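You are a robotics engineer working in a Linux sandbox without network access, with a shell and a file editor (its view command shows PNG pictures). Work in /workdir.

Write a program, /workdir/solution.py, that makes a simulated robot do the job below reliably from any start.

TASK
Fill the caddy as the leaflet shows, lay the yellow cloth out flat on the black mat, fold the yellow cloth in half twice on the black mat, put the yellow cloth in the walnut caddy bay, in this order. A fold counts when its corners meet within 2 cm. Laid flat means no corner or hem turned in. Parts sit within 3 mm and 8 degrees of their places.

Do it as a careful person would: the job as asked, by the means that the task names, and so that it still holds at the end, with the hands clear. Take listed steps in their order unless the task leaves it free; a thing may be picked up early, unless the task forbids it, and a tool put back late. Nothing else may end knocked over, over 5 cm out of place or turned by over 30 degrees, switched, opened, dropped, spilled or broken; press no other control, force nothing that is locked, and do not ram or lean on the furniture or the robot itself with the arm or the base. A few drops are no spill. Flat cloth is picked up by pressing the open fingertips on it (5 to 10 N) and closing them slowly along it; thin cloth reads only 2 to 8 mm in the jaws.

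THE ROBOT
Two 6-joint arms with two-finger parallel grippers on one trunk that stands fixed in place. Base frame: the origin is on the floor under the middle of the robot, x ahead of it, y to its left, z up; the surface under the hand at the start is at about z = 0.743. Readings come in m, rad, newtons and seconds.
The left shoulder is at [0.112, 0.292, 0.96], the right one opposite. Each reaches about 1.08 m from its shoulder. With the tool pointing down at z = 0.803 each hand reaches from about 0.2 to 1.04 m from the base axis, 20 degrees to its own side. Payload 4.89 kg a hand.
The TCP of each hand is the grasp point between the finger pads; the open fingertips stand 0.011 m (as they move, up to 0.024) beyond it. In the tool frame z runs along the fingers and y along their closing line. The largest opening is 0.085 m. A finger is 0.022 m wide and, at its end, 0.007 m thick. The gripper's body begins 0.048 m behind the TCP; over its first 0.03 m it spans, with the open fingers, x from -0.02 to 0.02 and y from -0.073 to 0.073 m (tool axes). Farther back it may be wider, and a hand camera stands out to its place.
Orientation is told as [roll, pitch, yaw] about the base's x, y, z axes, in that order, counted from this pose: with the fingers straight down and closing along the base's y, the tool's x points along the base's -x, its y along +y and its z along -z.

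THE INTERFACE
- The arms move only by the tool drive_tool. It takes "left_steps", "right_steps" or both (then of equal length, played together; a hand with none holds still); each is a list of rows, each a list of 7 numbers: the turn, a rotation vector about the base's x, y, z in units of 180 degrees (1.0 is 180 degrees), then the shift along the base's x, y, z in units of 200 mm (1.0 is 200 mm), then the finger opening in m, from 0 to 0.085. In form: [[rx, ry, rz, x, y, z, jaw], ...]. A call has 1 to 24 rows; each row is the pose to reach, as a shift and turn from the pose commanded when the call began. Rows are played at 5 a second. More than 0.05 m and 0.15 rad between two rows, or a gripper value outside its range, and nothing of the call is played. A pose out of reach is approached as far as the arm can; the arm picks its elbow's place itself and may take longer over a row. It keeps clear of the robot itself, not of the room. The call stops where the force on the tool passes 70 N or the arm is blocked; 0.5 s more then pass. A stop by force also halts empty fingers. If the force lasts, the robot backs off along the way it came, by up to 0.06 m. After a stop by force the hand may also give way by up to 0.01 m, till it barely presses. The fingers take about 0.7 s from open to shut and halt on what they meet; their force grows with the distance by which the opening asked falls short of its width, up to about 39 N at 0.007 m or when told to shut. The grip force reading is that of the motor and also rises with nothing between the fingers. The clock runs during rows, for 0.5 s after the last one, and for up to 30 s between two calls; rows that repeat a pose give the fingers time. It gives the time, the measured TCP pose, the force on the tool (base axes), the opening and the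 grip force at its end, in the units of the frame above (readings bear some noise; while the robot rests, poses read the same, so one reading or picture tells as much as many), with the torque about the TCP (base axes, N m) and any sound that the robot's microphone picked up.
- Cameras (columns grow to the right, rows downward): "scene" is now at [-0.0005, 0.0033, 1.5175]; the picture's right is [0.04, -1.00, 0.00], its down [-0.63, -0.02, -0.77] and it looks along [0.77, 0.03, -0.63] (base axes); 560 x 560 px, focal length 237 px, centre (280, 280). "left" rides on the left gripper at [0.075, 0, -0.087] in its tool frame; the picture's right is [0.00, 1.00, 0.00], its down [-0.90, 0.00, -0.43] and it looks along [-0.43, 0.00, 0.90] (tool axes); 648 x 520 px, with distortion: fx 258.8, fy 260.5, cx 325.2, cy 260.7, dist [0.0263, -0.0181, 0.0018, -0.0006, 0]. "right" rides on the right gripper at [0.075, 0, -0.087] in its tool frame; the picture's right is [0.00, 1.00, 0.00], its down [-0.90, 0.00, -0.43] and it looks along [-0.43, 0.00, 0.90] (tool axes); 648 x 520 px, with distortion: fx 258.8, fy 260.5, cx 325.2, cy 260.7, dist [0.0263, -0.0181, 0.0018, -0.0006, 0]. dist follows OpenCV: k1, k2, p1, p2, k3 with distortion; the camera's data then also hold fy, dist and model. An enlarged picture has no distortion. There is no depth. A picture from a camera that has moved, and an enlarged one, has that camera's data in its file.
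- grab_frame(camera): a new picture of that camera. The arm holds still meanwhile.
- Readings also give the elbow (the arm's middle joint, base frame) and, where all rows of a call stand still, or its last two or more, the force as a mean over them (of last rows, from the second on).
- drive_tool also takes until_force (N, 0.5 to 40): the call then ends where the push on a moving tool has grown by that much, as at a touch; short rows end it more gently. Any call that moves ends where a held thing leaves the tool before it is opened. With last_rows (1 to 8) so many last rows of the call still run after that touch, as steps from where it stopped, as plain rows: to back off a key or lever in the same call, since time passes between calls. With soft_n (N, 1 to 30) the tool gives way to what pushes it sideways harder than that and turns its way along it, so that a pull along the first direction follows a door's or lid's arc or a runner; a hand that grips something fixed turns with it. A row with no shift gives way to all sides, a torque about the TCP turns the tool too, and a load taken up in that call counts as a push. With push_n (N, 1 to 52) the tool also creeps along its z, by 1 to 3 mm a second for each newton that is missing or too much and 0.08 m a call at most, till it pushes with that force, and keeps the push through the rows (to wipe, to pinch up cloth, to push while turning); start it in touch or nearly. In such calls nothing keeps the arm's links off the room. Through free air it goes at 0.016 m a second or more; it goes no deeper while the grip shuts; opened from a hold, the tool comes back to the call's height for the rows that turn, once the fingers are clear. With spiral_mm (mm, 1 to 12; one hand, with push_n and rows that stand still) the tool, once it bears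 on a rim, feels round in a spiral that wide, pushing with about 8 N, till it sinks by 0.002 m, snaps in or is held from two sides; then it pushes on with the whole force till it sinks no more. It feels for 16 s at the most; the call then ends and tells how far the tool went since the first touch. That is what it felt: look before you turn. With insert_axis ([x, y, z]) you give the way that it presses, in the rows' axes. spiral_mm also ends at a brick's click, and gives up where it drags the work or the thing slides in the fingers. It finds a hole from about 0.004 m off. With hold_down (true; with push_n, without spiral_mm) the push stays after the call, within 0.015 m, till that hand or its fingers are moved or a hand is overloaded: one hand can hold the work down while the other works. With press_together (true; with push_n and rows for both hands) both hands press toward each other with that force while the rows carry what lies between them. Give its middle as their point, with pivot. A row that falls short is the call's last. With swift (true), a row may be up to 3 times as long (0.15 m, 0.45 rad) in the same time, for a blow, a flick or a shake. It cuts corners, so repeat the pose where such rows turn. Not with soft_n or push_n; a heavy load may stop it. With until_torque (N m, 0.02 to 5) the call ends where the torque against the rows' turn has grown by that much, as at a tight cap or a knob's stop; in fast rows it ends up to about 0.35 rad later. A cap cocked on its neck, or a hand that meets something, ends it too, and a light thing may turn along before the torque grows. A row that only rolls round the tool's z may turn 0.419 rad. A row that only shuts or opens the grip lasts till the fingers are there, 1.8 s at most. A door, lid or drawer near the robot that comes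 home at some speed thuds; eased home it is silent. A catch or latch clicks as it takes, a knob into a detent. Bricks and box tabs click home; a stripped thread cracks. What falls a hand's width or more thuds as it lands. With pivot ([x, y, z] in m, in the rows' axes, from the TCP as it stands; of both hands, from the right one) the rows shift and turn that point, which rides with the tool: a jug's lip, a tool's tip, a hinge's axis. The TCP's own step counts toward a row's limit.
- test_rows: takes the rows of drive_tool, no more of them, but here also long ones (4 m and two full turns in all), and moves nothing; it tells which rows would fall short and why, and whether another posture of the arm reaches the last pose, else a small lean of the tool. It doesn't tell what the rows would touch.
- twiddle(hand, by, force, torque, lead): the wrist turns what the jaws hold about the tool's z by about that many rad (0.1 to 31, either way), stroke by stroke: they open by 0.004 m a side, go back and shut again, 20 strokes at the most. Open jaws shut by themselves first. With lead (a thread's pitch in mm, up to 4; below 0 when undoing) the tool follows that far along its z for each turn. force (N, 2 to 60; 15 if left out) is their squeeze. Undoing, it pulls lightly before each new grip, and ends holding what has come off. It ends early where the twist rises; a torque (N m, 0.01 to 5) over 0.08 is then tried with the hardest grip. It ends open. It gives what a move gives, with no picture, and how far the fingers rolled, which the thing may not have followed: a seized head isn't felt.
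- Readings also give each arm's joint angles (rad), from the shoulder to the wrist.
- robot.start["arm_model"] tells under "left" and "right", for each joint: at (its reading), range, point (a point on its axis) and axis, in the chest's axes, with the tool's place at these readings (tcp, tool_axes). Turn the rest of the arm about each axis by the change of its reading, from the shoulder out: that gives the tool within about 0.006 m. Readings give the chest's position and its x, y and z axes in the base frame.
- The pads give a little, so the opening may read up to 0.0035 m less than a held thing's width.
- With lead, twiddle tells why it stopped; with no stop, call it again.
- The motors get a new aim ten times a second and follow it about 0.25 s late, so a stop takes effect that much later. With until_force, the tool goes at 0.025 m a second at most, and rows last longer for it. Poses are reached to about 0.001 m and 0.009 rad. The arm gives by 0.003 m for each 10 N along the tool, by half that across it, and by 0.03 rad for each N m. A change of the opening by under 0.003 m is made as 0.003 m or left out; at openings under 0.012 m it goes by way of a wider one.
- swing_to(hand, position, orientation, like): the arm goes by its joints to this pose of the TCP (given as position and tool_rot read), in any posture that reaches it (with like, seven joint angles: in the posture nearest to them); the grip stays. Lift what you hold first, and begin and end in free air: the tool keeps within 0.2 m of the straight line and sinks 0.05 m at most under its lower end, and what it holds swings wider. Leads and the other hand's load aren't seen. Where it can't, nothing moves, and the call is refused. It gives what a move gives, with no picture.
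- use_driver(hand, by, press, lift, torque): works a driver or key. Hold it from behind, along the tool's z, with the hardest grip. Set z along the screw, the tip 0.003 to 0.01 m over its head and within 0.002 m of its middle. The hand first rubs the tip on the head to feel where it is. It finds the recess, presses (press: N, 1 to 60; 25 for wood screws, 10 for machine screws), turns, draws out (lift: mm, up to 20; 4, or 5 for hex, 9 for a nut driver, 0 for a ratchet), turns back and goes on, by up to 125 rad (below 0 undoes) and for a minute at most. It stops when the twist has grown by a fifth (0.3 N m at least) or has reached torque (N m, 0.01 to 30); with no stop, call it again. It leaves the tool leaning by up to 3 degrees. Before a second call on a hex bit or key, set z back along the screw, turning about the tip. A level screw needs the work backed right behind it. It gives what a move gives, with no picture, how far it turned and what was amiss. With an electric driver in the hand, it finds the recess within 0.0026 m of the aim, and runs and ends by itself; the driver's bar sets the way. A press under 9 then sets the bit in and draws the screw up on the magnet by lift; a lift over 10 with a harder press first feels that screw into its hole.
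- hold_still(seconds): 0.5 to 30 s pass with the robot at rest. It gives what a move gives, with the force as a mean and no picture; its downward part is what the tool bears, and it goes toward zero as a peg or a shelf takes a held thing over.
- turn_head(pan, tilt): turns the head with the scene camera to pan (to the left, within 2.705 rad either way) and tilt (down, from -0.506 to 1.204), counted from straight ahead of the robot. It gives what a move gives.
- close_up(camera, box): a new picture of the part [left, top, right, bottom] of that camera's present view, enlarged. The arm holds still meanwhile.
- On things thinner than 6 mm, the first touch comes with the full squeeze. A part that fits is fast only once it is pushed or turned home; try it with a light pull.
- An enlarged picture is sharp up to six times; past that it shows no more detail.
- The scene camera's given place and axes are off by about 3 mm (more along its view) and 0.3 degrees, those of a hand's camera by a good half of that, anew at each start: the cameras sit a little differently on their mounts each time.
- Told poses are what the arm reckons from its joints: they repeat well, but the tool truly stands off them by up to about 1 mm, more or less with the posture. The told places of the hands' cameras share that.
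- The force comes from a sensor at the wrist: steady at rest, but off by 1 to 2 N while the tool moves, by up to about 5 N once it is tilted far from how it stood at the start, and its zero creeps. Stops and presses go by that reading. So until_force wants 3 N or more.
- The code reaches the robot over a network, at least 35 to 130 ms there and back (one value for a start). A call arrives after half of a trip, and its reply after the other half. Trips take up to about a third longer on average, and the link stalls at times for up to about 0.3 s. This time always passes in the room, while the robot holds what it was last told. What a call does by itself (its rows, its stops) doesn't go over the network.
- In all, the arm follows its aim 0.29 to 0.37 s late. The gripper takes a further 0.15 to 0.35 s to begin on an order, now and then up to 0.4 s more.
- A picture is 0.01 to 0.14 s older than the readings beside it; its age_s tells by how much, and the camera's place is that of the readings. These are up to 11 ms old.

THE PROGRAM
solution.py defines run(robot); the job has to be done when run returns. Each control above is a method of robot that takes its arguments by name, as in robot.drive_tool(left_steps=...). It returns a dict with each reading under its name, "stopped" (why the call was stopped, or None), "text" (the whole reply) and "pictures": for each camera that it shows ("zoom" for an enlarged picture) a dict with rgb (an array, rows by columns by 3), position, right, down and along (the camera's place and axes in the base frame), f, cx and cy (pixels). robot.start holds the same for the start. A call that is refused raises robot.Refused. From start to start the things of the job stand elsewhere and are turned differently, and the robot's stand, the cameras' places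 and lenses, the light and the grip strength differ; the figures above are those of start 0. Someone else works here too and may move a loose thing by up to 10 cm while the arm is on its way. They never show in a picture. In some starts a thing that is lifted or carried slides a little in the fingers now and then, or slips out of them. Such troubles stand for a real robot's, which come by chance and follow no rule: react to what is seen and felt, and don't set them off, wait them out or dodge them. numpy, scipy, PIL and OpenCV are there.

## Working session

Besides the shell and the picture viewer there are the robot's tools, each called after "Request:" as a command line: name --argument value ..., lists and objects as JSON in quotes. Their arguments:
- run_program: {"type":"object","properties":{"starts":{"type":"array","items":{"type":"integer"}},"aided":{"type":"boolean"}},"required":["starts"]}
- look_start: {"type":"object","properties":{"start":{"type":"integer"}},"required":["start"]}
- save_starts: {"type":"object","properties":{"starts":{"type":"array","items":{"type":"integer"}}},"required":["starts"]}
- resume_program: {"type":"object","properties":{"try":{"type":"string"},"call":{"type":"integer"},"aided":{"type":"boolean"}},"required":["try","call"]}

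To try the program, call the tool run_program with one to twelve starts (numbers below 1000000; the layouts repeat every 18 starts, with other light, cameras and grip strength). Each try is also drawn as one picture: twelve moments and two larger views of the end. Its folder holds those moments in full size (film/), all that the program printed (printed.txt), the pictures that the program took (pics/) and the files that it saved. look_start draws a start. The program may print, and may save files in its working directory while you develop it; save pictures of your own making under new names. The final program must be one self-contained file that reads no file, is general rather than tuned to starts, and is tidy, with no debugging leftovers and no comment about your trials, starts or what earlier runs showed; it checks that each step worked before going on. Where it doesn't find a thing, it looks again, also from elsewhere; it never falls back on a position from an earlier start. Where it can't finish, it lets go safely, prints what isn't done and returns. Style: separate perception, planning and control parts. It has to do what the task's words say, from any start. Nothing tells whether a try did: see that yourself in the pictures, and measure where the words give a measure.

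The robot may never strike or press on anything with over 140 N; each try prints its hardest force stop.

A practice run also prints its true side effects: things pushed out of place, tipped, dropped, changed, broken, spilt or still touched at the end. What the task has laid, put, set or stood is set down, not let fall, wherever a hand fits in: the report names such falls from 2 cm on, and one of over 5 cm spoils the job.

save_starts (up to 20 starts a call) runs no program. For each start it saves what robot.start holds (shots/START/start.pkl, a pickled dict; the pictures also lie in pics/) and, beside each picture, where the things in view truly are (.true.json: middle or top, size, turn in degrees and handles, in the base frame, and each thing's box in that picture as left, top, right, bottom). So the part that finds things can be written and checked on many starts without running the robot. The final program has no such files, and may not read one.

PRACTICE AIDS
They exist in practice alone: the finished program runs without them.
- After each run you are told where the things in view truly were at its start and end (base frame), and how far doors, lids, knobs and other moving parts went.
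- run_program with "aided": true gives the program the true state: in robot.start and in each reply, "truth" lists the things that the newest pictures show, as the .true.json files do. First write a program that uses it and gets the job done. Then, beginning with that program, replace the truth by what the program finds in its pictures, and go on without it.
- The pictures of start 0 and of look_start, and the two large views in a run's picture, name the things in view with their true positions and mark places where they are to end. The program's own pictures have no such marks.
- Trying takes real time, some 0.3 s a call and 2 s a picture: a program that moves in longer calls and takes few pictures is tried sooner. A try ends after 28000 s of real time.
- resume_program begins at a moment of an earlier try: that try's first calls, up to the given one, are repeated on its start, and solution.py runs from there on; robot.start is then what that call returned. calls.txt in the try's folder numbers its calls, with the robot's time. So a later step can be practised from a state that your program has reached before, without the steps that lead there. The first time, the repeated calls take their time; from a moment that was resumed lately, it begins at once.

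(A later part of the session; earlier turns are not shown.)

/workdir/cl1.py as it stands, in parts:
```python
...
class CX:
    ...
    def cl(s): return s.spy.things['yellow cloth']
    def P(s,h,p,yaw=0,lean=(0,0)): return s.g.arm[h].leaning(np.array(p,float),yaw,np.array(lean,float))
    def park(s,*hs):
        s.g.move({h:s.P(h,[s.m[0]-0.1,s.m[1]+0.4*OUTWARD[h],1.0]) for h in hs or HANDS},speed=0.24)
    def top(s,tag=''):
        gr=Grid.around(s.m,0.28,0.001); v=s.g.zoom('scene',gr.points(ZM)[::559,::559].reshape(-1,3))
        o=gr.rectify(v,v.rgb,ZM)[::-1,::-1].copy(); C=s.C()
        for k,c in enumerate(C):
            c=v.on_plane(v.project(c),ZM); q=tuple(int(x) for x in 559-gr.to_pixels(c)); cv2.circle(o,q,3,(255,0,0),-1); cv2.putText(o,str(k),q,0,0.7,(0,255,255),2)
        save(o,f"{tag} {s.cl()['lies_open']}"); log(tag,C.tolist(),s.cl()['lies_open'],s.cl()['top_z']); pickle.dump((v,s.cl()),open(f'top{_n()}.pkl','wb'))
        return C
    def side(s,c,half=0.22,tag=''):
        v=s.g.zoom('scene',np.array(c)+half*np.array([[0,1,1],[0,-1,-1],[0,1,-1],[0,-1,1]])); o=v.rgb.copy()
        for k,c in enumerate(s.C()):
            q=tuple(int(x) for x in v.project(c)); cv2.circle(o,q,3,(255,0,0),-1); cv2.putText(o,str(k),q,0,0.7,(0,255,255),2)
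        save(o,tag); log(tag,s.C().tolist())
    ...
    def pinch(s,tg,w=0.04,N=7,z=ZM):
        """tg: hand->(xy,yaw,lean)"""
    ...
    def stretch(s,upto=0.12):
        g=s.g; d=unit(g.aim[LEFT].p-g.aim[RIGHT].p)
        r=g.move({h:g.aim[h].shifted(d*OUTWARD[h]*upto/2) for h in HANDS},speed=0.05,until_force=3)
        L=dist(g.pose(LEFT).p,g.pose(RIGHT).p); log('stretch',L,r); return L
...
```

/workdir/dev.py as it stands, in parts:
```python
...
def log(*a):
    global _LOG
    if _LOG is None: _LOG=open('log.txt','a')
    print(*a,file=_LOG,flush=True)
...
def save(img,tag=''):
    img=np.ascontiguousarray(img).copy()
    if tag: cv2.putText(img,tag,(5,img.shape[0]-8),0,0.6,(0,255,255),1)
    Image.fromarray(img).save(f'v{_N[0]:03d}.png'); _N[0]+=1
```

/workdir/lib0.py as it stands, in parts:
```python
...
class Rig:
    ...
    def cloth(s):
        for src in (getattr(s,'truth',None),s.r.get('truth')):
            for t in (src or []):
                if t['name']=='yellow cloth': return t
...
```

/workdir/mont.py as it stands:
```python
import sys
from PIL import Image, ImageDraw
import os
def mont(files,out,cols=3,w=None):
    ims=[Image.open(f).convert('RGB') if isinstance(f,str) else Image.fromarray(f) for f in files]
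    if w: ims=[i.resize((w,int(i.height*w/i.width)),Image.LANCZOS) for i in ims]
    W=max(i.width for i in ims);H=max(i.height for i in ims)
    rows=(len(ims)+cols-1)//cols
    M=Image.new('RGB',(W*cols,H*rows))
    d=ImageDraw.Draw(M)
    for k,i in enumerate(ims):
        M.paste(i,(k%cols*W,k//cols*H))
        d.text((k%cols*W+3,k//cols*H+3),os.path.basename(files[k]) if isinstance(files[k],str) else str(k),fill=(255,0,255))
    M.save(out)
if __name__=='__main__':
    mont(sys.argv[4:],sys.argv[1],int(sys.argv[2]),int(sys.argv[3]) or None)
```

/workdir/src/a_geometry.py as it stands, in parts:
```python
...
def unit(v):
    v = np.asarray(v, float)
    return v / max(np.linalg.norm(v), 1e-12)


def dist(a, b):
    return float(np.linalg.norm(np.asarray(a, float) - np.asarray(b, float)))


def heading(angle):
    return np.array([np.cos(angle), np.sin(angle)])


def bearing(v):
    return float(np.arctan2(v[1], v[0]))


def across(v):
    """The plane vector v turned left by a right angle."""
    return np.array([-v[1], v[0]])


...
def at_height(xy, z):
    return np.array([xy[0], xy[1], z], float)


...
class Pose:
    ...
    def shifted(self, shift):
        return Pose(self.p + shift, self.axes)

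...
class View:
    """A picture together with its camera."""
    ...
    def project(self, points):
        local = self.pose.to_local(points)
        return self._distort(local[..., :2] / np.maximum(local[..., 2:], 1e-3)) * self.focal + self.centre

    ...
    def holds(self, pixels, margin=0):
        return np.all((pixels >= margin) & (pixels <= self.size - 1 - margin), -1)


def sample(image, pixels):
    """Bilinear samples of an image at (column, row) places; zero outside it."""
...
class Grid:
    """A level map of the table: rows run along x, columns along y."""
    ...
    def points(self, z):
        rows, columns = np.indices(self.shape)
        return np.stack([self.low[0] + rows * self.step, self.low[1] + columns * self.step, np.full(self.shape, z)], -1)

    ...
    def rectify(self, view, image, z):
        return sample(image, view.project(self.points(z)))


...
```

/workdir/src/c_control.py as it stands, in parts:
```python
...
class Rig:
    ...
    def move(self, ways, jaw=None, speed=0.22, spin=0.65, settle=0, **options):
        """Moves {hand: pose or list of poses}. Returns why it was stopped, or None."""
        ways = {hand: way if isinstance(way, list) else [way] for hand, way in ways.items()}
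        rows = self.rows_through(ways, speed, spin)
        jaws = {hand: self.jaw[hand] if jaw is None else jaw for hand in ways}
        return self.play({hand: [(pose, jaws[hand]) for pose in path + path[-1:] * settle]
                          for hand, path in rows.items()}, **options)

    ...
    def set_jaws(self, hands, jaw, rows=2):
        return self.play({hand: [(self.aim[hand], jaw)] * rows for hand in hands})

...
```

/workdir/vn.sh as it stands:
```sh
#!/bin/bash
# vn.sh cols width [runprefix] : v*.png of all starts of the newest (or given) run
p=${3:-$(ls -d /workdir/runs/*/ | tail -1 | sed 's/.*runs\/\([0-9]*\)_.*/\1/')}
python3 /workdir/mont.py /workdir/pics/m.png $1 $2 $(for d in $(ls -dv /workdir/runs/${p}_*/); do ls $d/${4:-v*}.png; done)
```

View /workdir/pics/m.png

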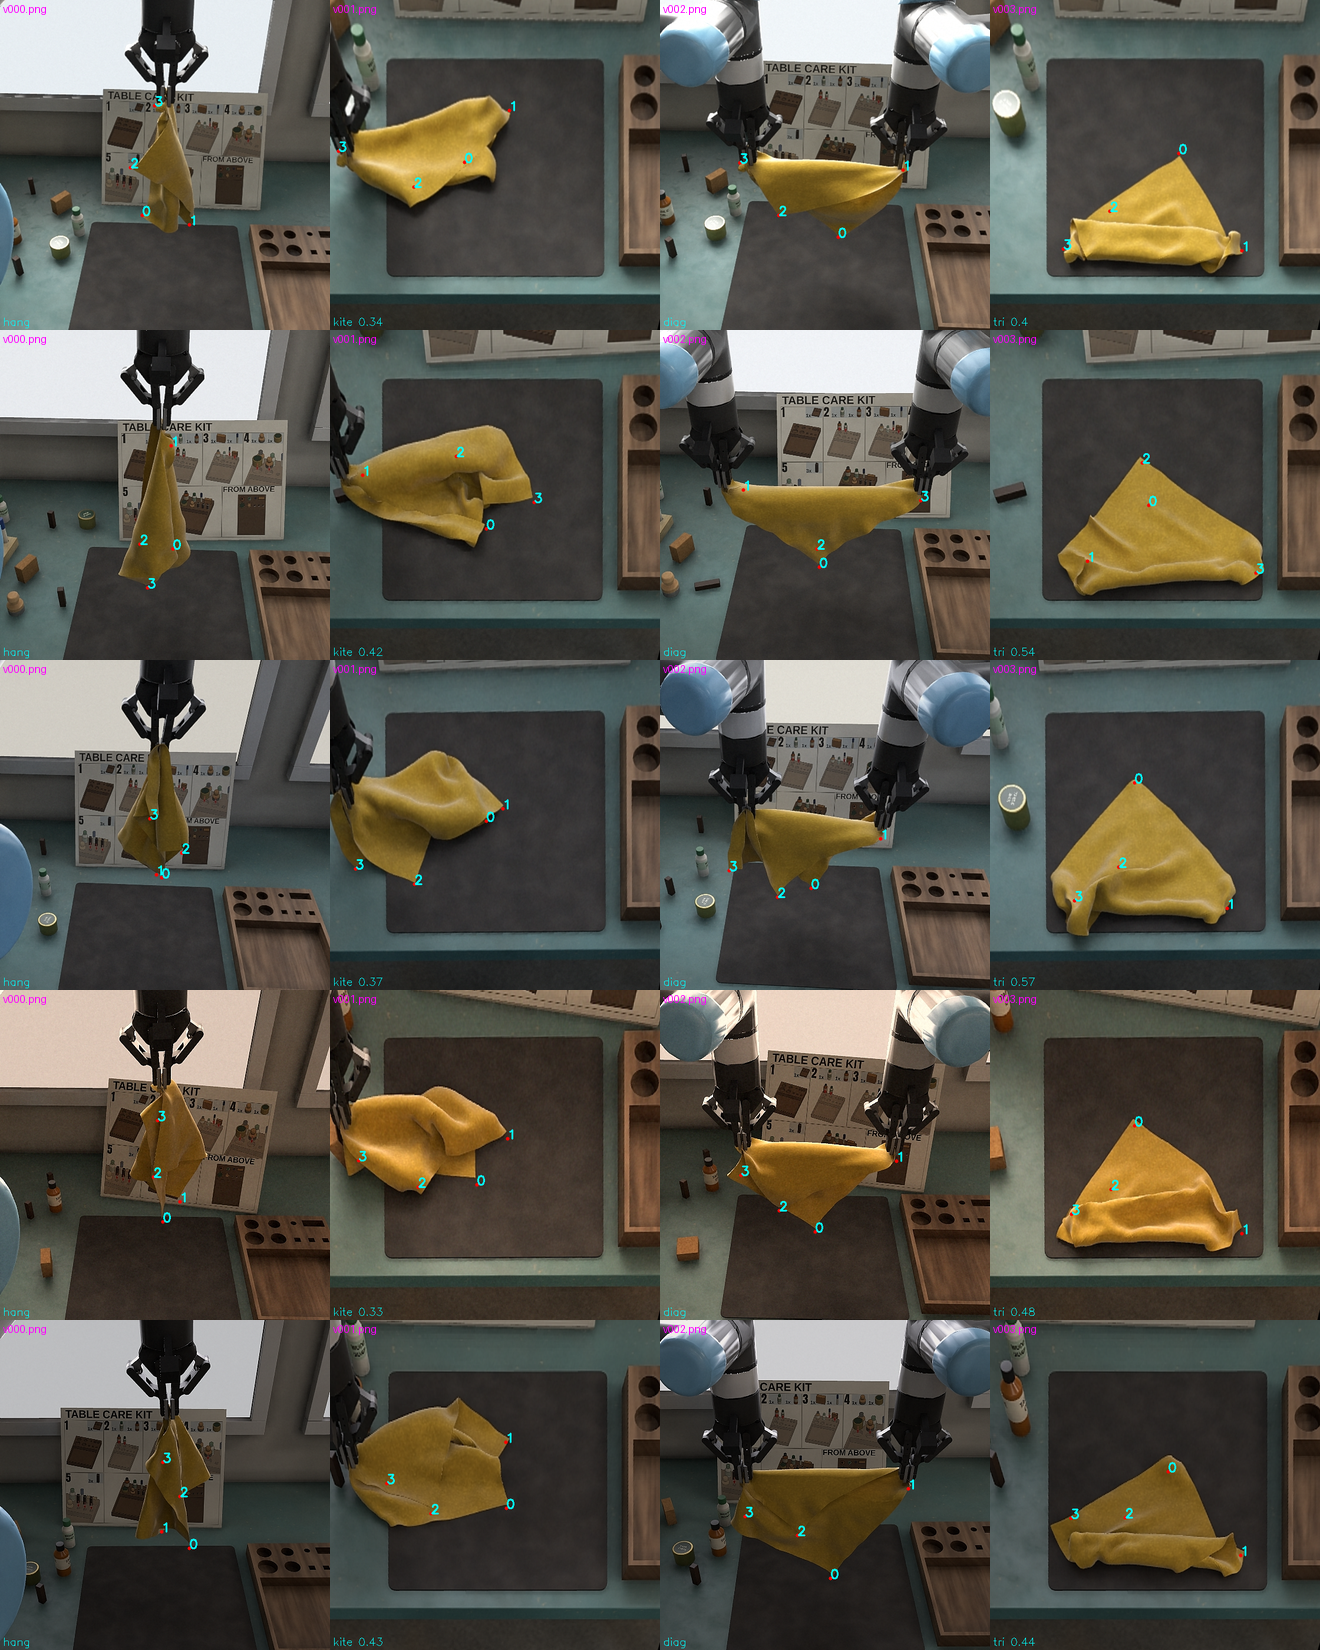

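```bash
cd /workdir; cat >> cl1.py <<'E'
def pair(x,c,ang,L,z,yaws,lean=(0,0)):
    """hands either side of c; ang: bearing from right to left hand; yaws relative to ang"""
    return {h:x.P(h,at_height(np.array(c[:2])+heading(ang)*OUTWARD[h]*L/2,z),ang+yaws[h],lean) for h in HANDS}
def seq(W): return {h:[w[h] for w in W] for h in HANDS}
def hold_edge(x,a,b,inside,w=0.04,inn=0.004,side=0.014):
    g=x.g; a,b=np.array(a[:2]),np.array(b[:2])
    if a[1]<b[1]: a,b=b,a
    e=unit(a-b); n=across(e); n*=np.sign(n@(inside[:2]-a)); ang=bearing(e)
    yaws={LEFT:-np.pi,RIGHT:0.0}
    pa=a-e*side+n*(w/2+inn); pb=b+e*side+n*(w/2+inn)
    x.pinch({LEFT:(pa,ang+yaws[LEFT]),RIGHT:(pb,ang+yaws[RIGHT])},w=w)
    c=(pa+pb)/2; L=dist(pa,pb)-0.005
    W=[pair(x,c+n*0.03,ang,L,0.88,yaws)]+[pair(x,c+(x.m[:2]-c)*t,ang+(np.pi/2-ang)*t,L,0.95+0.13*t,yaws) for t in (0.25,0.5,0.75,1)]
    g.move(seq(W),speed=0.2)
    L=x.stretch(0.08)-0.006
    return L,yaws
def lay(x,L,yaws,end=-0.14,tilt=0.6,z=0.775,w=0.04):
    g=x.g; m=x.m[:2]
    W=[pair(x,m+[dx,0],np.pi/2,L,zz,yaws,(t,0)) for dx,zz,t in((0.17,1.07,0.3),(0.15,1.03,0.3),(0.0,0.86,0.4),(end+0.05,0.79,tilt),(end,z,tilt))]
    g.move(seq(W),speed=0.15)
    g.set_jaws(HANDS,w,3)
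    g.move({h:[g.aim[h].shifted(np.array([-0.04,0,0.02])),g.aim[h].shifted(np.array([-0.05,0,0.12]))] for h in HANDS})
E
cat > solution.py <<'E'
import sys,os
sys.path.insert(0,'/workdir')
from cl1 import *
def run(robot):
    x=CX(robot); g=x.g; m=x.m
    C=x.top('s'); c=np.array(x.cl()['centre'])
    k=C[:,0].argmax(); j=C[:,1].argmin()
    L,yaws=hold_edge(x,C[k],C[k]+unit(C[j]-C[k])*0.2,c)
    x.side([m[0],m[1],0.95],0.25,'edge')
    lay(x,L,yaws); x.park()
    C=x.top('lay1'); c=np.array(x.cl()['centre'])
    o=np.argsort(-C[:,0])
    L,yaws=hold_edge(x,C[o[0]],C[o[1]],c,w=0.03)
    x.side([m[0],m[1],0.95],0.25,'edge')
    lay(x,L,yaws); x.park()
    C=x.top('lay2')
E
tail -2 runs/007_start5/calls.txt
```

```text
18 53.1 s drive_tool
19 53.2 s close_up
```

Request:
resume_program --try "007_start5" --call 19 --aided true

```text
start 5: the program ran to its end; ended at 119 s after 31 calls; force stops 0; side effects: none; picture: runs/008_start5/film.png
truly, at the start (base frame, m): table oil bottle middle [0.877, 0.402, 0.784], turned 103.0 degrees; wood soap bottle middle [0.802, 0.225, 0.78], turned 101.0 degrees; touch up pen middle [0.813, 0.385, 0.792], turned -90.0 degrees; cork block middle [0.773, 0.515, 0.763], turned -38.0 degrees; wax tin middle [0.672, 0.198, 0.758], turned 164.0 degrees; wax applicator middle [0.784, 0.453, 0.765], turned 18.0 degrees; filler stick middle [0.97, 0.258, 0.766], turned -90.0 degrees; filler stick middle [0.614, 0.299, 0.766], turned -9.0 degrees; filler stick middle [0.726, 0.291, 0.766], turned 147.0 degrees; yellow cloth middle [0.53, 0.382, 0.759], its own corners [[0.479, 0.387, 0.741], [0.525, 0.284, 0.741], [0.463, 0.333, 0.741], [0.551, 0.496, 0.741]], 24% lying open; black mat top [0.662, -0.035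, 0.743], turned -90.0 degrees; walnut caddy bay top [0.601, -0.355, 0.746], turned -90.0 degrees; pen holder middle [0.747, 0.385, 0.752], turned -90.0 degrees
truly, at the end (base frame, m): table oil bottle middle [0.877, 0.402, 0.784], turned 103.0 degrees; wood soap bottle middle [0.802, 0.225, 0.78], turned 101.0 degrees; touch up pen middle [0.813, 0.385, 0.792], turned -90.0 degrees; cork block middle [0.773, 0.515, 0.763], turned -38.0 degrees; wax tin middle [0.672, 0.198, 0.758], turned 164.0 degrees; wax applicator middle [0.784, 0.453, 0.765], turned 18.0 degrees; filler stick middle [0.97, 0.258, 0.766], turned -90.0 degrees; filler stick middle [0.614, 0.299, 0.766], turned -9.0 degrees; filler stick middle [0.726, 0.291, 0.766], turned 147.0 degrees; yellow cloth middle [0.666, -0.13, 0.756], its own corners [[0.746, -0.133, 0.744], [0.78, -0.175, 0.744], [0.554, -0.183, 0.744], [0.655, -0.077, 0.744]], 34% lying open; black mat top [0.662, -0.035, 0.743], turned -90.0 degrees; walnut caddy bay top [0.601, -0.355, 0.746], turned -90.0 degrees; walnut caddy middle [0.657, -0.355, 0.757], turned -90.0 degrees; pen holder middle [0.747, 0.385, 0.752], turned -90.0 degrees
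```

```bash
cd /workdir; ./vn.sh 3 420; cut -c1-330 $(ls -d runs/*/ | tail -1)/log.txt | grep -v "^#.*\(grab\|close_up\)" | tail -22
```

```text
#8 drive_tool real 3.4 t=74.9 {'until_force': 3} | left n=4 [0.6622, 0.0574, 1.0793] [0.0, -0.003, -1.571] w=0.002 g=31.4 F=[-0.3, -1.8, 0.0] | right n=4 [0.663, -0.1285, 1.0784] [-0.002, -0.002, 1.571] w=0.0015 g=30.5 F=[-0.1, 2.0, 1.2] STOP stopped in row 2 (right hand): the force on the tool changed by as much as was asked; t
stretch 0.18590389990530054 stopped in row 2 (right hand): the force on the tool changed by as much as was asked; the commanded pose now lies on the row's line, as far along as the tool got
edge [[0.672, 0.075, 1.049], [0.702, -0.171, 0.99], [0.631, -0.145, 0.824], [0.667, 0.008, 0.817]]
#10 drive_tool real 15.5 t=80.3 {} | left n=22 [0.5216, 0.0555, 0.7752] [0.597, 0.003, -1.569] w=0.002 g=31.3 F=[-1.2, -0.7, 0.5] | right n=22 [0.5211, -0.1255, 0.7744] [-0.597, 0.002, 1.571] w=0.0015 g=30.4 F=[-0.6, 0.3, 4.0]
#11 drive_tool real 2.8 t=82.2 {} | left n=3 [0.5218, 0.0555, 0.7758] [0.597, 0.002, -1.569] w=0.0396 g=0.1 F=[-0.9, -1.0, 1.8] | right n=3 [0.5212, -0.1254, 0.7752] [-0.595, 0.002, 1.571] w=0.0396 g=0.1 F=[-0.9, -0.2, 6.3]
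#12 drive_tool real 1.2 t=83.8 {} | left n=5 [0.4713, 0.0558, 0.8951] [0.597, 0.002, -1.569] w=0.04 g=0.1 F=[-1.6, -1.0, 0.5] | right n=5 [0.4717, -0.1256, 0.8945] [-0.595, 0.002, 1.571] w=0.0396 g=0.0 F=[-0.6, -0.4, 2.1]
#13 drive_tool real 1.6 t=87.1 {} | left n=13 [0.5622, 0.3655, 1.0006] [0.002, 0.005, -0.002] w=0.04 g=0.1 F=[0.2, 0.1, 0.5] | right n=13 [0.5609, -0.4346, 0.9996] [0.0, 0.003, 0.003] w=0.0396 g=0.0 F=[0.3, 0.3, -0.3]
lay1 [[0.541, 0.072, 0.744], [0.6, -0.176, 0.753], [0.755, -0.155, 0.752], [0.77, 0.008, 0.744]] 0.6 0.782
#15 drive_tool real 2.3 t=91.2 {} | left n=15 [0.7498, -0.0046, 0.783] [-0.004, 0.005, -1.664] w=0.03 g=0.1 F=[-0.5, 0.0, 0.7] | right n=15 [0.7363, -0.1396, 0.7809] [0.005, 0.005, 1.48] w=0.0295 g=0.1 F=[-0.2, 1.3, -0.3]
#16 drive_tool real 2.6 t=92.8 {'until_force': 4} | left n=6 [0.7504, -0.0044, 0.7683] [-0.004, 0.005, -1.662] w=0.03 g=0.1 F=[-0.2, 0.6, 1.5] STOP stopped in row 5 (left hand): the force on the tool changed by as much as was asked; the c EXTRA {'stopped in row 5 (left hand)': "the force on the tool changed by as much as was ask
#17 drive_tool real 7.9 t=96.8 {'push_n': 7} | left n=10 [0.7504, -0.0045, 0.7685] [0.007, 0.0, -1.66] w=0.0 g=30.3 F=[1.8, -1.5, 8.0]
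#18 drive_tool real 3.2 t=98.4 {'until_force': 4} | right n=6 [0.7371, -0.1399, 0.768] [0.005, 0.005, 1.479] w=0.03 g=0.1 F=[-0.6, -0.1, 1.2] STOP stopped in row 5 (right hand): the force on the tool changed by as much as was asked; the  EXTRA {'stopped in row 5 (right hand)': "the force on the tool changed by as much as was ask
#19 drive_tool real 7.7 t=101.5 {'push_n': 7} | right n=10 [0.7369, -0.1394, 0.7683] [0.005, 0.002, 1.478] w=0.002 g=38.0 F=[-1.7, 2.0, 6.7]
#20 drive_tool real 8.2 t=104.6 {} | left n=12 [0.6618, 0.0305, 1.0789] [0.0, -0.004, -1.571] w=0.0 g=30.1 F=[0.0, 0.1, -0.4] | right n=12 [0.6622, -0.1005, 1.0761] [0.0, 0.002, 1.572] w=0.002 g=37.4 F=[-0.3, 1.0, 0.4]
#21 drive_tool real 4.8 t=106.8 {'until_force': 3} | left n=4 [0.6623, 0.0705, 1.0797] [-0.002, -0.004, -1.571] w=0.0 g=29.7 F=[0.3, -0.1, 0.2] | right n=4 [0.6619, -0.1404, 1.0762] [0.002, 0.002, 1.574] w=0.002 g=37.3 F=[0.0, 1.1, 0.4]
stretch 0.21092941947485655 None
edge [[0.606, -0.152, 0.755], [0.646, -0.164, 0.788], [0.648, -0.21, 1.034], [0.718, -0.09, 0.932]]
#23 drive_tool real 15.7 t=112.2 {} | left n=22 [0.5216, 0.068, 0.7752] [0.602, -0.003, -1.574] w=0.0 g=30.4 F=[-1.9, -0.6, 0.4] | right n=22 [0.522, -0.1375, 0.7712] [-0.601, 0.005, 1.573] w=0.002 g=37.8 F=[0.2, 0.1, 3.3]
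#24 drive_tool real 4.3 t=114.1 {} | left n=3 [0.5217, 0.0678, 0.7756] [0.602, -0.003, -1.574] w=0.04 g=0.0 F=[-1.2, -0.7, 1.9] | right n=3 [0.5218, -0.1374, 0.7719] [-0.601, 0.005, 1.573] w=0.0405 g=0.1 F=[0.4, 0.5, 6.0]
#25 drive_tool real 2.5 t=115.8 {} | left n=5 [0.4719, 0.0672, 0.8945] [0.6, -0.004, -1.574] w=0.04 g=0.1 F=[-1.7, -1.0, -0.5] | right n=5 [0.4719, -0.1379, 0.8912] [-0.601, 0.004, 1.573] w=0.04 g=0.0 F=[0.1, 0.4, 3.0]
#26 drive_tool real 1.5 t=119.0 {} | left n=13 [0.5619, 0.3653, 0.9999] [-0.004, 0.0, 0.003] w=0.04 g=0.0 F=[-0.2, 0.3, -0.2] | right n=13 [0.5621, -0.4352, 0.9967] [-0.002, 0.0, -0.002] w=0.04 g=0.1 F=[0.1, 1.1, 0.1]
lay2 [[0.746, -0.133, 0.744], [0.78, -0.175, 0.744], [0.554, -0.183, 0.744], [0.655, -0.077, 0.744]] 0.34 0.775
```

View /workdir/pics/m.png

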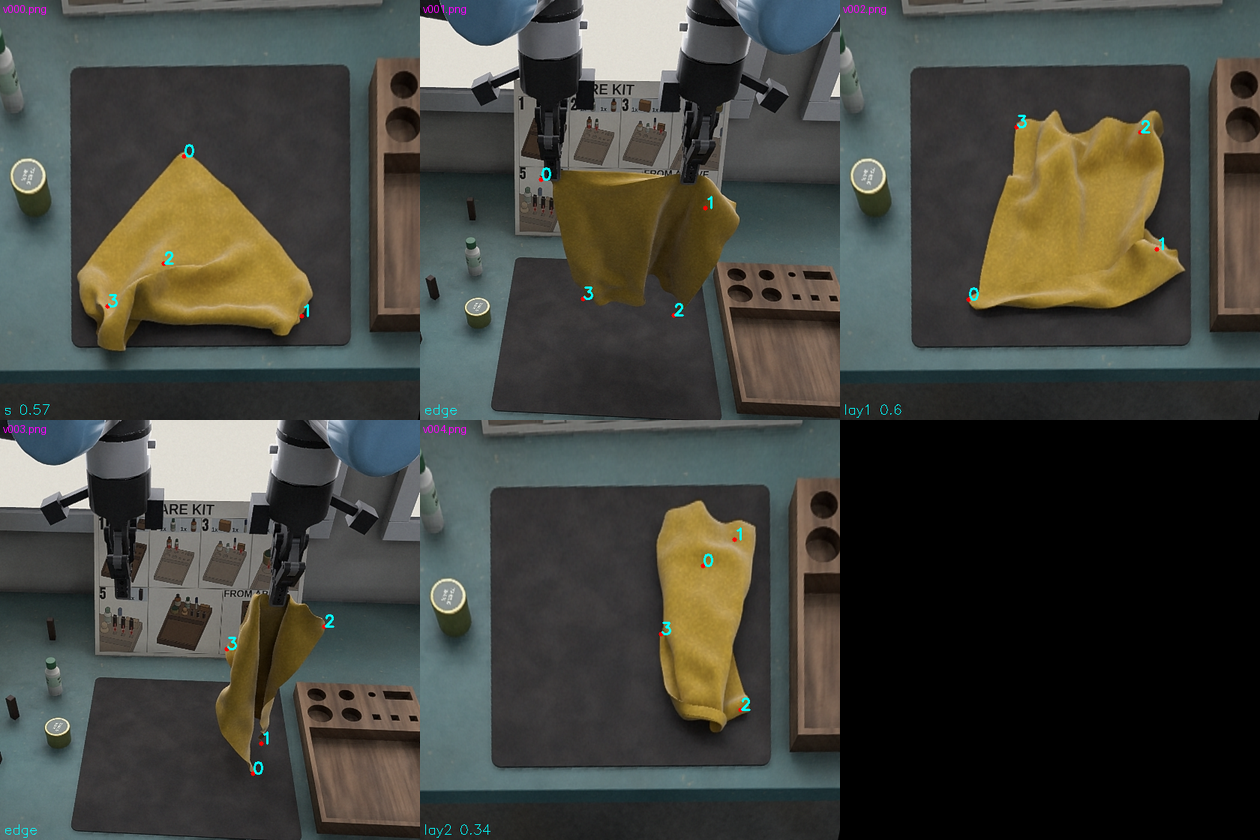

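```bash
cd /workdir; grep -n close_up runs/008_start5/calls.txt; cat > solution.py <<'E'
import sys,os
sys.path.insert(0,'/workdir')
from cl1 import *
def run(robot):
    x=CX(robot); g=x.g; m=x.m
    C=x.top('s'); c=np.array(x.cl()['centre'])
    L,yaws=hold_edge(x,C[0],C[1]+[-0.02,-0.01,0],c)
    x.side([m[0],m[1],0.95],0.25,'edge')
    lay(x,L,yaws); x.park()
    C=x.top('lay1'); c=np.array(x.cl()['centre'])
    o=np.argsort(-C[:,0])
    L,yaws=hold_edge(x,C[o[0]],C[o[1]],c,w=0.04)
    x.side([m[0],m[1],0.95],0.25,'edge')
    lay(x,L,yaws); x.park()
    C=x.top('lay2')
E
```

```text
6:6 19.0 s close_up
8:8 24.7 s close_up
14:14 42.6 s close_up
19:19 53.2 s close_up
24:24 54.7 s close_up
32:32 75.0 s close_up
37:37 87.2 s close_up
45:45 106.9 s close_up
50:50 119.1 s close_up
```

Request:
resume_program --try "008_start5" --call 37 --aided true

```text
start 5: the program ran to its end; ended at 153 s after 32 calls; force stops 0; side effects: none; picture: runs/009_start5/film.png
truly, at the start (base frame, m): table oil bottle middle [0.877, 0.402, 0.784], turned 103.0 degrees; wood soap bottle middle [0.802, 0.225, 0.78], turned 101.0 degrees; touch up pen middle [0.813, 0.385, 0.792], turned -90.0 degrees; cork block middle [0.773, 0.515, 0.763], turned -38.0 degrees; wax tin middle [0.672, 0.198, 0.758], turned 164.0 degrees; wax applicator middle [0.784, 0.453, 0.765], turned 18.0 degrees; filler stick middle [0.97, 0.258, 0.766], turned -90.0 degrees; filler stick middle [0.614, 0.299, 0.766], turned -9.0 degrees; filler stick middle [0.726, 0.291, 0.766], turned 147.0 degrees; yellow cloth middle [0.53, 0.382, 0.759], its own corners [[0.479, 0.387, 0.741], [0.525, 0.284, 0.741], [0.463, 0.333, 0.741], [0.551, 0.496, 0.741]], 24% lying open; black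 mat top [0.662, -0.035, 0.743], turned -90.0 degrees; walnut caddy bay top [0.601, -0.355, 0.746], turned -90.0 degrees; pen holder middle [0.747, 0.385, 0.752], turned -90.0 degrees
truly, at the end (base frame, m): table oil bottle middle [0.877, 0.402, 0.784], turned 103.0 degrees; wood soap bottle middle [0.802, 0.225, 0.78], turned 101.0 degrees; touch up pen middle [0.813, 0.385, 0.792], turned -90.0 degrees; cork block middle [0.773, 0.515, 0.763], turned -38.0 degrees; wax tin middle [0.672, 0.198, 0.758], turned 164.0 degrees; wax applicator middle [0.784, 0.453, 0.765], turned 18.0 degrees; filler stick middle [0.97, 0.258, 0.766], turned -90.0 degrees; filler stick middle [0.614, 0.299, 0.766], turned -9.0 degrees; filler stick middle [0.726, 0.291, 0.766], turned 147.0 degrees; yellow cloth middle [0.686, -0.17, 0.756], its own corners [[0.768, -0.145, 0.766], [0.517, -0.192, 0.755], [0.775, -0.245, 0.768], [0.688, -0.096, 0.744]], 37% lying open; black mat top [0.662, -0.035, 0.743], turned -90.0 degrees; walnut caddy bay top [0.601, -0.355, 0.746], turned -90.0 degrees; walnut caddy middle [0.657, -0.355, 0.757], turned -90.0 degrees; pen holder middle [0.747, 0.385, 0.752], turned -90.0 degrees
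```

```bash
cd /workdir; ./vn.sh 3 420; cut -c1-230 $(ls -d runs/*/ | tail -1)/log.txt | grep  "push_n\|^[a-z]" | tail -22
```

```text
s [[0.541, 0.072, 0.744], [0.6, -0.176, 0.753], [0.755, -0.155, 0.752], [0.77, 0.008, 0.744]] 0.6 0.782
#4 drive_tool real 19.6 t=103.0 {'push_n': 7} | left n=10 [0.5667, 0.0612, 0.7685] [-0.004, -0.003, -1.422] w=0.0 g=19.8 F=[-1.9, 1.0, 6.9]
#6 drive_tool real 10.4 t=108.9 {'push_n': 7} | right n=10 [0.6018, -0.1689, 0.7692] [-0.004, 0.004, 1.721] w=0.002 g=38.0 F=[1.5, 0.4, 7.7]
stretch 0.30821208607061473 None
edge [[0.672, -0.184, 0.827], [0.662, -0.2, 1.06], [0.608, -0.246, 0.814], [0.694, -0.072, 0.744]]
lay1 [[0.768, -0.145, 0.766], [0.517, -0.192, 0.755], [0.775, -0.245, 0.768], [0.688, -0.096, 0.744]] 0.37 0.785
#17 drive_tool real 1.6 t=134.6 {'push_n': 7} | left n=10 [0.746, -0.146, 0.8621] [-0.002, -0.07, -1.489] w=0.0 g=30.2 F=[-1.6, 26.6, 6.1]
#19 drive_tool real 0.5 t=136.3 {'push_n': 7} | right n=10 [0.7511, -0.241, 0.8571] [0.002, -0.059, 1.646] w=0.04 g=0.0 F=[1.2, -24.9, -2.7]
stretch 0.1753319423265481 None
edge [[0.768, -0.145, 0.766], [0.517, -0.192, 0.755], [0.775, -0.245, 0.768], [0.688, -0.096, 0.744]]
lay2 [[0.768, -0.145, 0.766], [0.517, -0.192, 0.755], [0.775, -0.245, 0.768], [0.688, -0.096, 0.744]] 0.37 0.785
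```

View /workdir/pics/m.png

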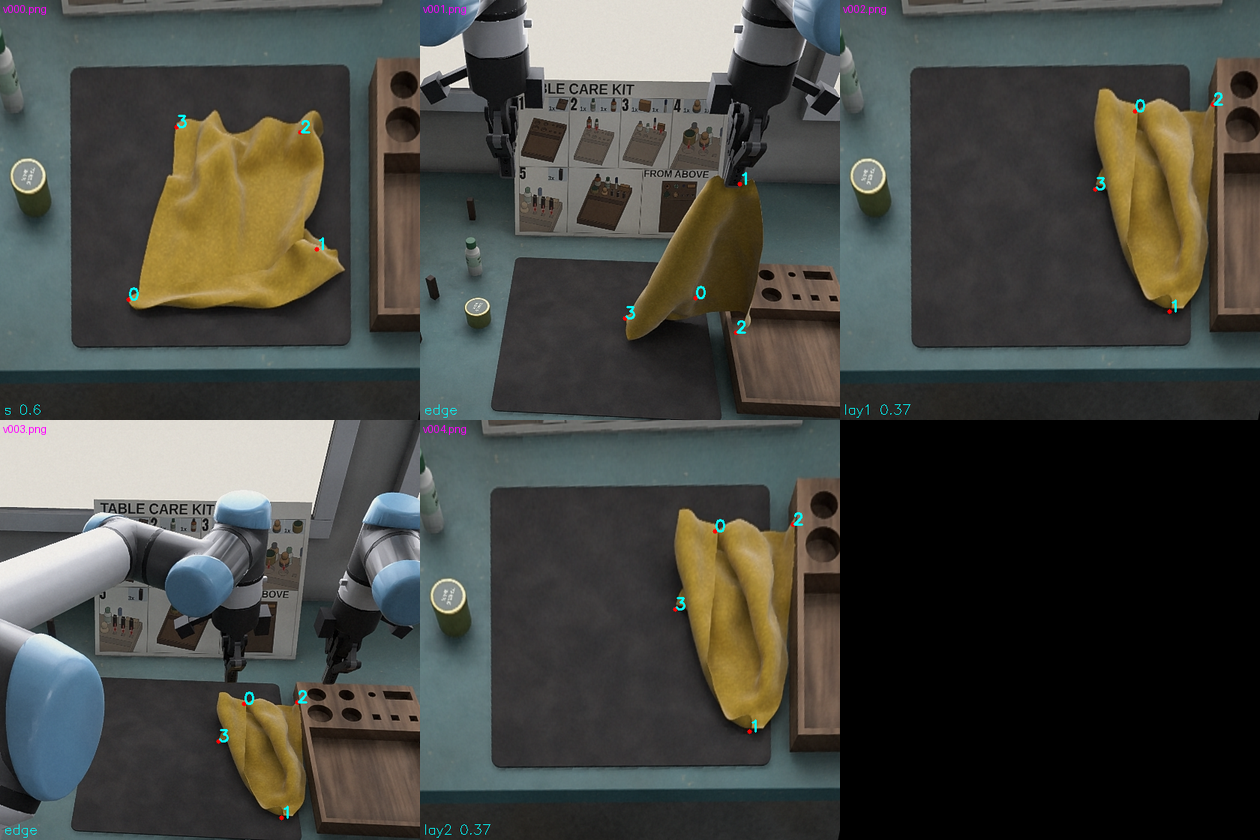

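```bash
cd /workdir
cat > colstat.py <<'E'
from dev import *
def things(s):
    L={}
    for c in ['scene','left','right']:
        for t in json.load(open(f'/workdir/shots/{s}/pics/000_{c}.true.json'))['things']:
            L[(t['name'],tuple(t.get('centre',t.get('top'))))]=t
    return list(L.values())
if __name__=='__main__':
  for s in range(18):
    d=pickle.load(open(f'shots/{s}/start.pkl','rb')); T={t['name']:t for t in things(s)}
    m=np.array(T['black mat']['top'])
    for c in ('scene','left','right'):
        v=View(d['pictures'][c])
        def col(p,r=0.015,ry=None):
            P=Grid(np.array(p[:2])-[r,ry or r],np.array(p[:2])+[r,ry or r],0.003).points(p[2]).reshape(-1,3); u=v.project(P)
            if not v.holds(u).all() or (c!='scene' and u[:,1].max()>300): return np.full(3,np.nan)
            return np.median(sample(v.rgb,u),0)
        tb=col(m+[-0.21,0.1,0],0.01,0.1); 
        f=lambda x:np.round(np.log(x/tb)[[0,2]]-np.log(x/tb)[1],2).tolist()+[round(float(x[1]/tb[1]),2)]
        if s%2 or c=='scene': print(s,c,tb,'mat',f(col(m+[-0.12,0.1,0],0.04)),'cloth',f(col(np.array(T['yellow cloth']['centre'])+[0,0,0.015],0.03)),'bay',f(col(m+[-0.06,-0.32,0.003],0.04)), 'holder',f(col(np.array(T['pen holder']['centre'])+[0,0,0.012],0.012)) if 'pen holder' in T else '')
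E
python3 colstat.py | sed 's/\[nan, nan, nan\]/-/g'
```

```text
0 scene [112. 136. 132.] mat [0.24, -0.0, 0.46] cloth [0.43, -0.86, 0.85] bay [0.39, -0.18, 0.7] holder [0.31, -0.22, 1.06]
1 scene [ 83. 103.  98.] mat [0.24, -0.03, 0.5] cloth [0.42, -1.05, 0.84] bay [0.39, -0.17, 0.78] holder [0.3, -0.23, 1.27]
1 left [145. 185. 179.] mat [0.25, -0.01, 0.5] cloth [0.43, -0.97, 0.94] bay - holder -
1 right [108. 143. 140.] mat [0.29, -0.01, 0.52] cloth [0.44, -0.61, 1.01] bay [0.48, -0.2, 0.73] holder -
2 scene [66. 80. 79.] mat [0.27, -0.02, 0.45] cloth [0.45, -0.72, 0.89] bay [0.46, -0.21, 0.69] holder [0.33, -0.24, 1.24]
3 scene [48. 67. 67.] mat [0.4, -0.04, 0.7] cloth [0.57, -1.05, 1.4] bay [0.56, -0.23, 1.15] holder [0.44, -0.25, 1.87]
3 left [nan nan nan] mat - cloth - bay - holder -
3 right [ 87. 110. 105.] mat [0.29, -0.01, 0.51] cloth - bay [0.49, -0.22, 0.78] holder [0.38, -0.27, 1.31]
4 scene [110. 126. 119.] mat [0.2, -0.01, 0.46] cloth [0.4, -0.97, 0.87] bay [0.37, -0.16, 0.72] holder [0.26, -0.21, 1.24]
5 scene [ 91. 114. 116.] mat [0.26, 0.0, 0.48] cloth [0.45, -0.98, 0.99] bay [0.42, -0.17, 0.79] holder [0.32, -0.23, 1.34]
5 left [ 97. 124. 128.] mat [0.28, -0.02, 0.48] cloth [0.46, -1.01, 1.01] bay - holder [0.36, -0.25, 1.29]
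5 right [ 89. 116. 118.] mat [0.3, -0.0, 0.51] cloth - bay [0.49, -0.2, 0.77] holder -
6 scene [143. 171. 177.] mat [0.19, -0.02, 0.47] cloth [0.4, -0.83, 0.62] bay [0.41, -0.23, 0.49] holder 
7 scene [43. 55. 47.] mat [0.43, -0.01, 1.07] cloth [0.61, -0.93, 1.95] bay [0.62, -0.21, 1.29] holder [0.49, -0.21, 2.42]
7 left [131. 169. 159.] mat [0.27, -0.01, 0.49] cloth [0.44, -1.01, 0.91] bay - holder -
7 right [105. 131. 124.] mat [0.29, -0.02, 0.51] cloth - bay [0.48, -0.24, 0.6] holder -
8 scene [105. 137. 133.] mat [0.28, -0.0, 0.48] cloth [0.46, -0.95, 0.97] bay [0.48, -0.2, 0.64] holder [0.34, -0.2, 1.21]
9 scene [26. 49. 55.] mat [0.54, -0.03, 0.9] cloth [0.76, -0.97, 1.35] bay [0.74, -0.26, 1.22] holder [0.64, -0.36, 1.82]
9 left [nan nan nan] mat - cloth - bay - holder -
9 right [ 96. 130. 137.] mat [0.29, -0.01, 0.5] cloth [0.48, -0.8, 0.98] bay - holder -
10 scene [53. 65. 64.] mat [0.29, -0.02, 0.51] cloth [0.47, -0.82, 1.03] bay [0.45, -0.19, 0.82] holder 
11 scene [110. 137. 136.] mat [0.22, -0.01, 0.42] cloth [0.42, -0.84, 0.68] bay [0.38, -0.15, 0.76] holder 
11 left [102. 129. 124.] mat [0.27, -0.01, 0.47] cloth [0.48, -0.99, 0.7] bay - holder 
11 right [ 87. 114. 109.] mat [0.31, 0.01, 0.46] cloth - bay - holder 
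12 scene [23. 35. 34.] mat [0.53, -0.01, 0.77] cloth [0.66, -0.92, 2.06] bay [0.71, -0.22, 1.29] holder [0.58, -0.25, 2.09]
13 scene [ 95. 116. 120.] mat [0.23, -0.02, 0.48] cloth [0.4, -0.62, 0.97] bay [0.42, -0.18, 0.77] holder [0.33, -0.26, 1.26]
13 left [ 92. 116. 118.] mat [0.28, 0.0, 0.48] cloth [0.43, -0.84, 1.06] bay - holder -
13 right [ 67.  93. 100.] mat [0.31, 0.01, 0.52] cloth - bay [0.51, -0.21, 0.85] holder -
14 scene [118. 143. 141.] mat [0.22, -0.01, 0.5] cloth [0.39, -0.89, 1.03] bay [0.36, -0.16, 0.86] holder [0.3, -0.25, 1.27]
15 scene [ 88. 114. 115.] mat [0.26, 0.01, 0.47] cloth [0.43, -0.78, 1.05] bay [0.41, -0.18, 0.78] holder [0.33, -0.24, 1.21]
15 left [nan nan nan] mat - cloth - bay - holder -
15 right [ 98. 131. 134.] mat [0.29, -0.01, 0.5] cloth - bay [0.48, -0.2, 0.79] holder -
16 scene [ 86. 109. 106.] mat [0.28, 0.01, 0.47] cloth [0.47, -0.86, 0.92] bay [0.45, -0.17, 0.71] holder [0.35, -0.24, 1.2]
17 scene [ 80. 100.  99.] mat [0.27, 0.01, 0.42] cloth [0.46, -1.02, 0.98] bay [0.44, -0.2, 0.7] holder [0.36, -0.27, 0.94]
17 left [nan nan nan] mat - cloth - bay - holder -
17 right [nan nan nan] mat - cloth - bay - holder -
```

```bash
cd /workdir; cat >> dev.py <<'E'
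def load_view(png):
    d=json.load(open(png[:-4]+'.json')); d['rgb']=np.array(Image.open(png).convert('RGB')); return View(d)
E
python3 - <<'E'
from dev import *
gr=Grid([0.657+0.03,-0.305-0.12],[0.657+0.17,-0.305+0.12],0.0002)
ims=[]
for n in ('007_right','011_right'):
    v=load_view(f'runs/004_start0/pics/{n}.png'); o=gr.rectify(v,v.rgb,0.774); o=np.clip(o*1.5,0,255).astype(np.uint8)
    for k in range(0,1200,50): cv2.line(o,(k,0),(k,6),(255,255,255)); cv2.putText(o,str(k//5-120),(k-8,18),0,0.4,(255,255,255))
    for k in range(0,700,50): cv2.line(o,(0,k),(6,k),(255,255,255)); cv2.putText(o,str(k//5+30),(8,k+4),0,0.4,(255,255,255))
    ims.append(o)
Image.fromarray(np.vstack(ims)).save('pics/m.png')
E
```

```text
(no output)
```

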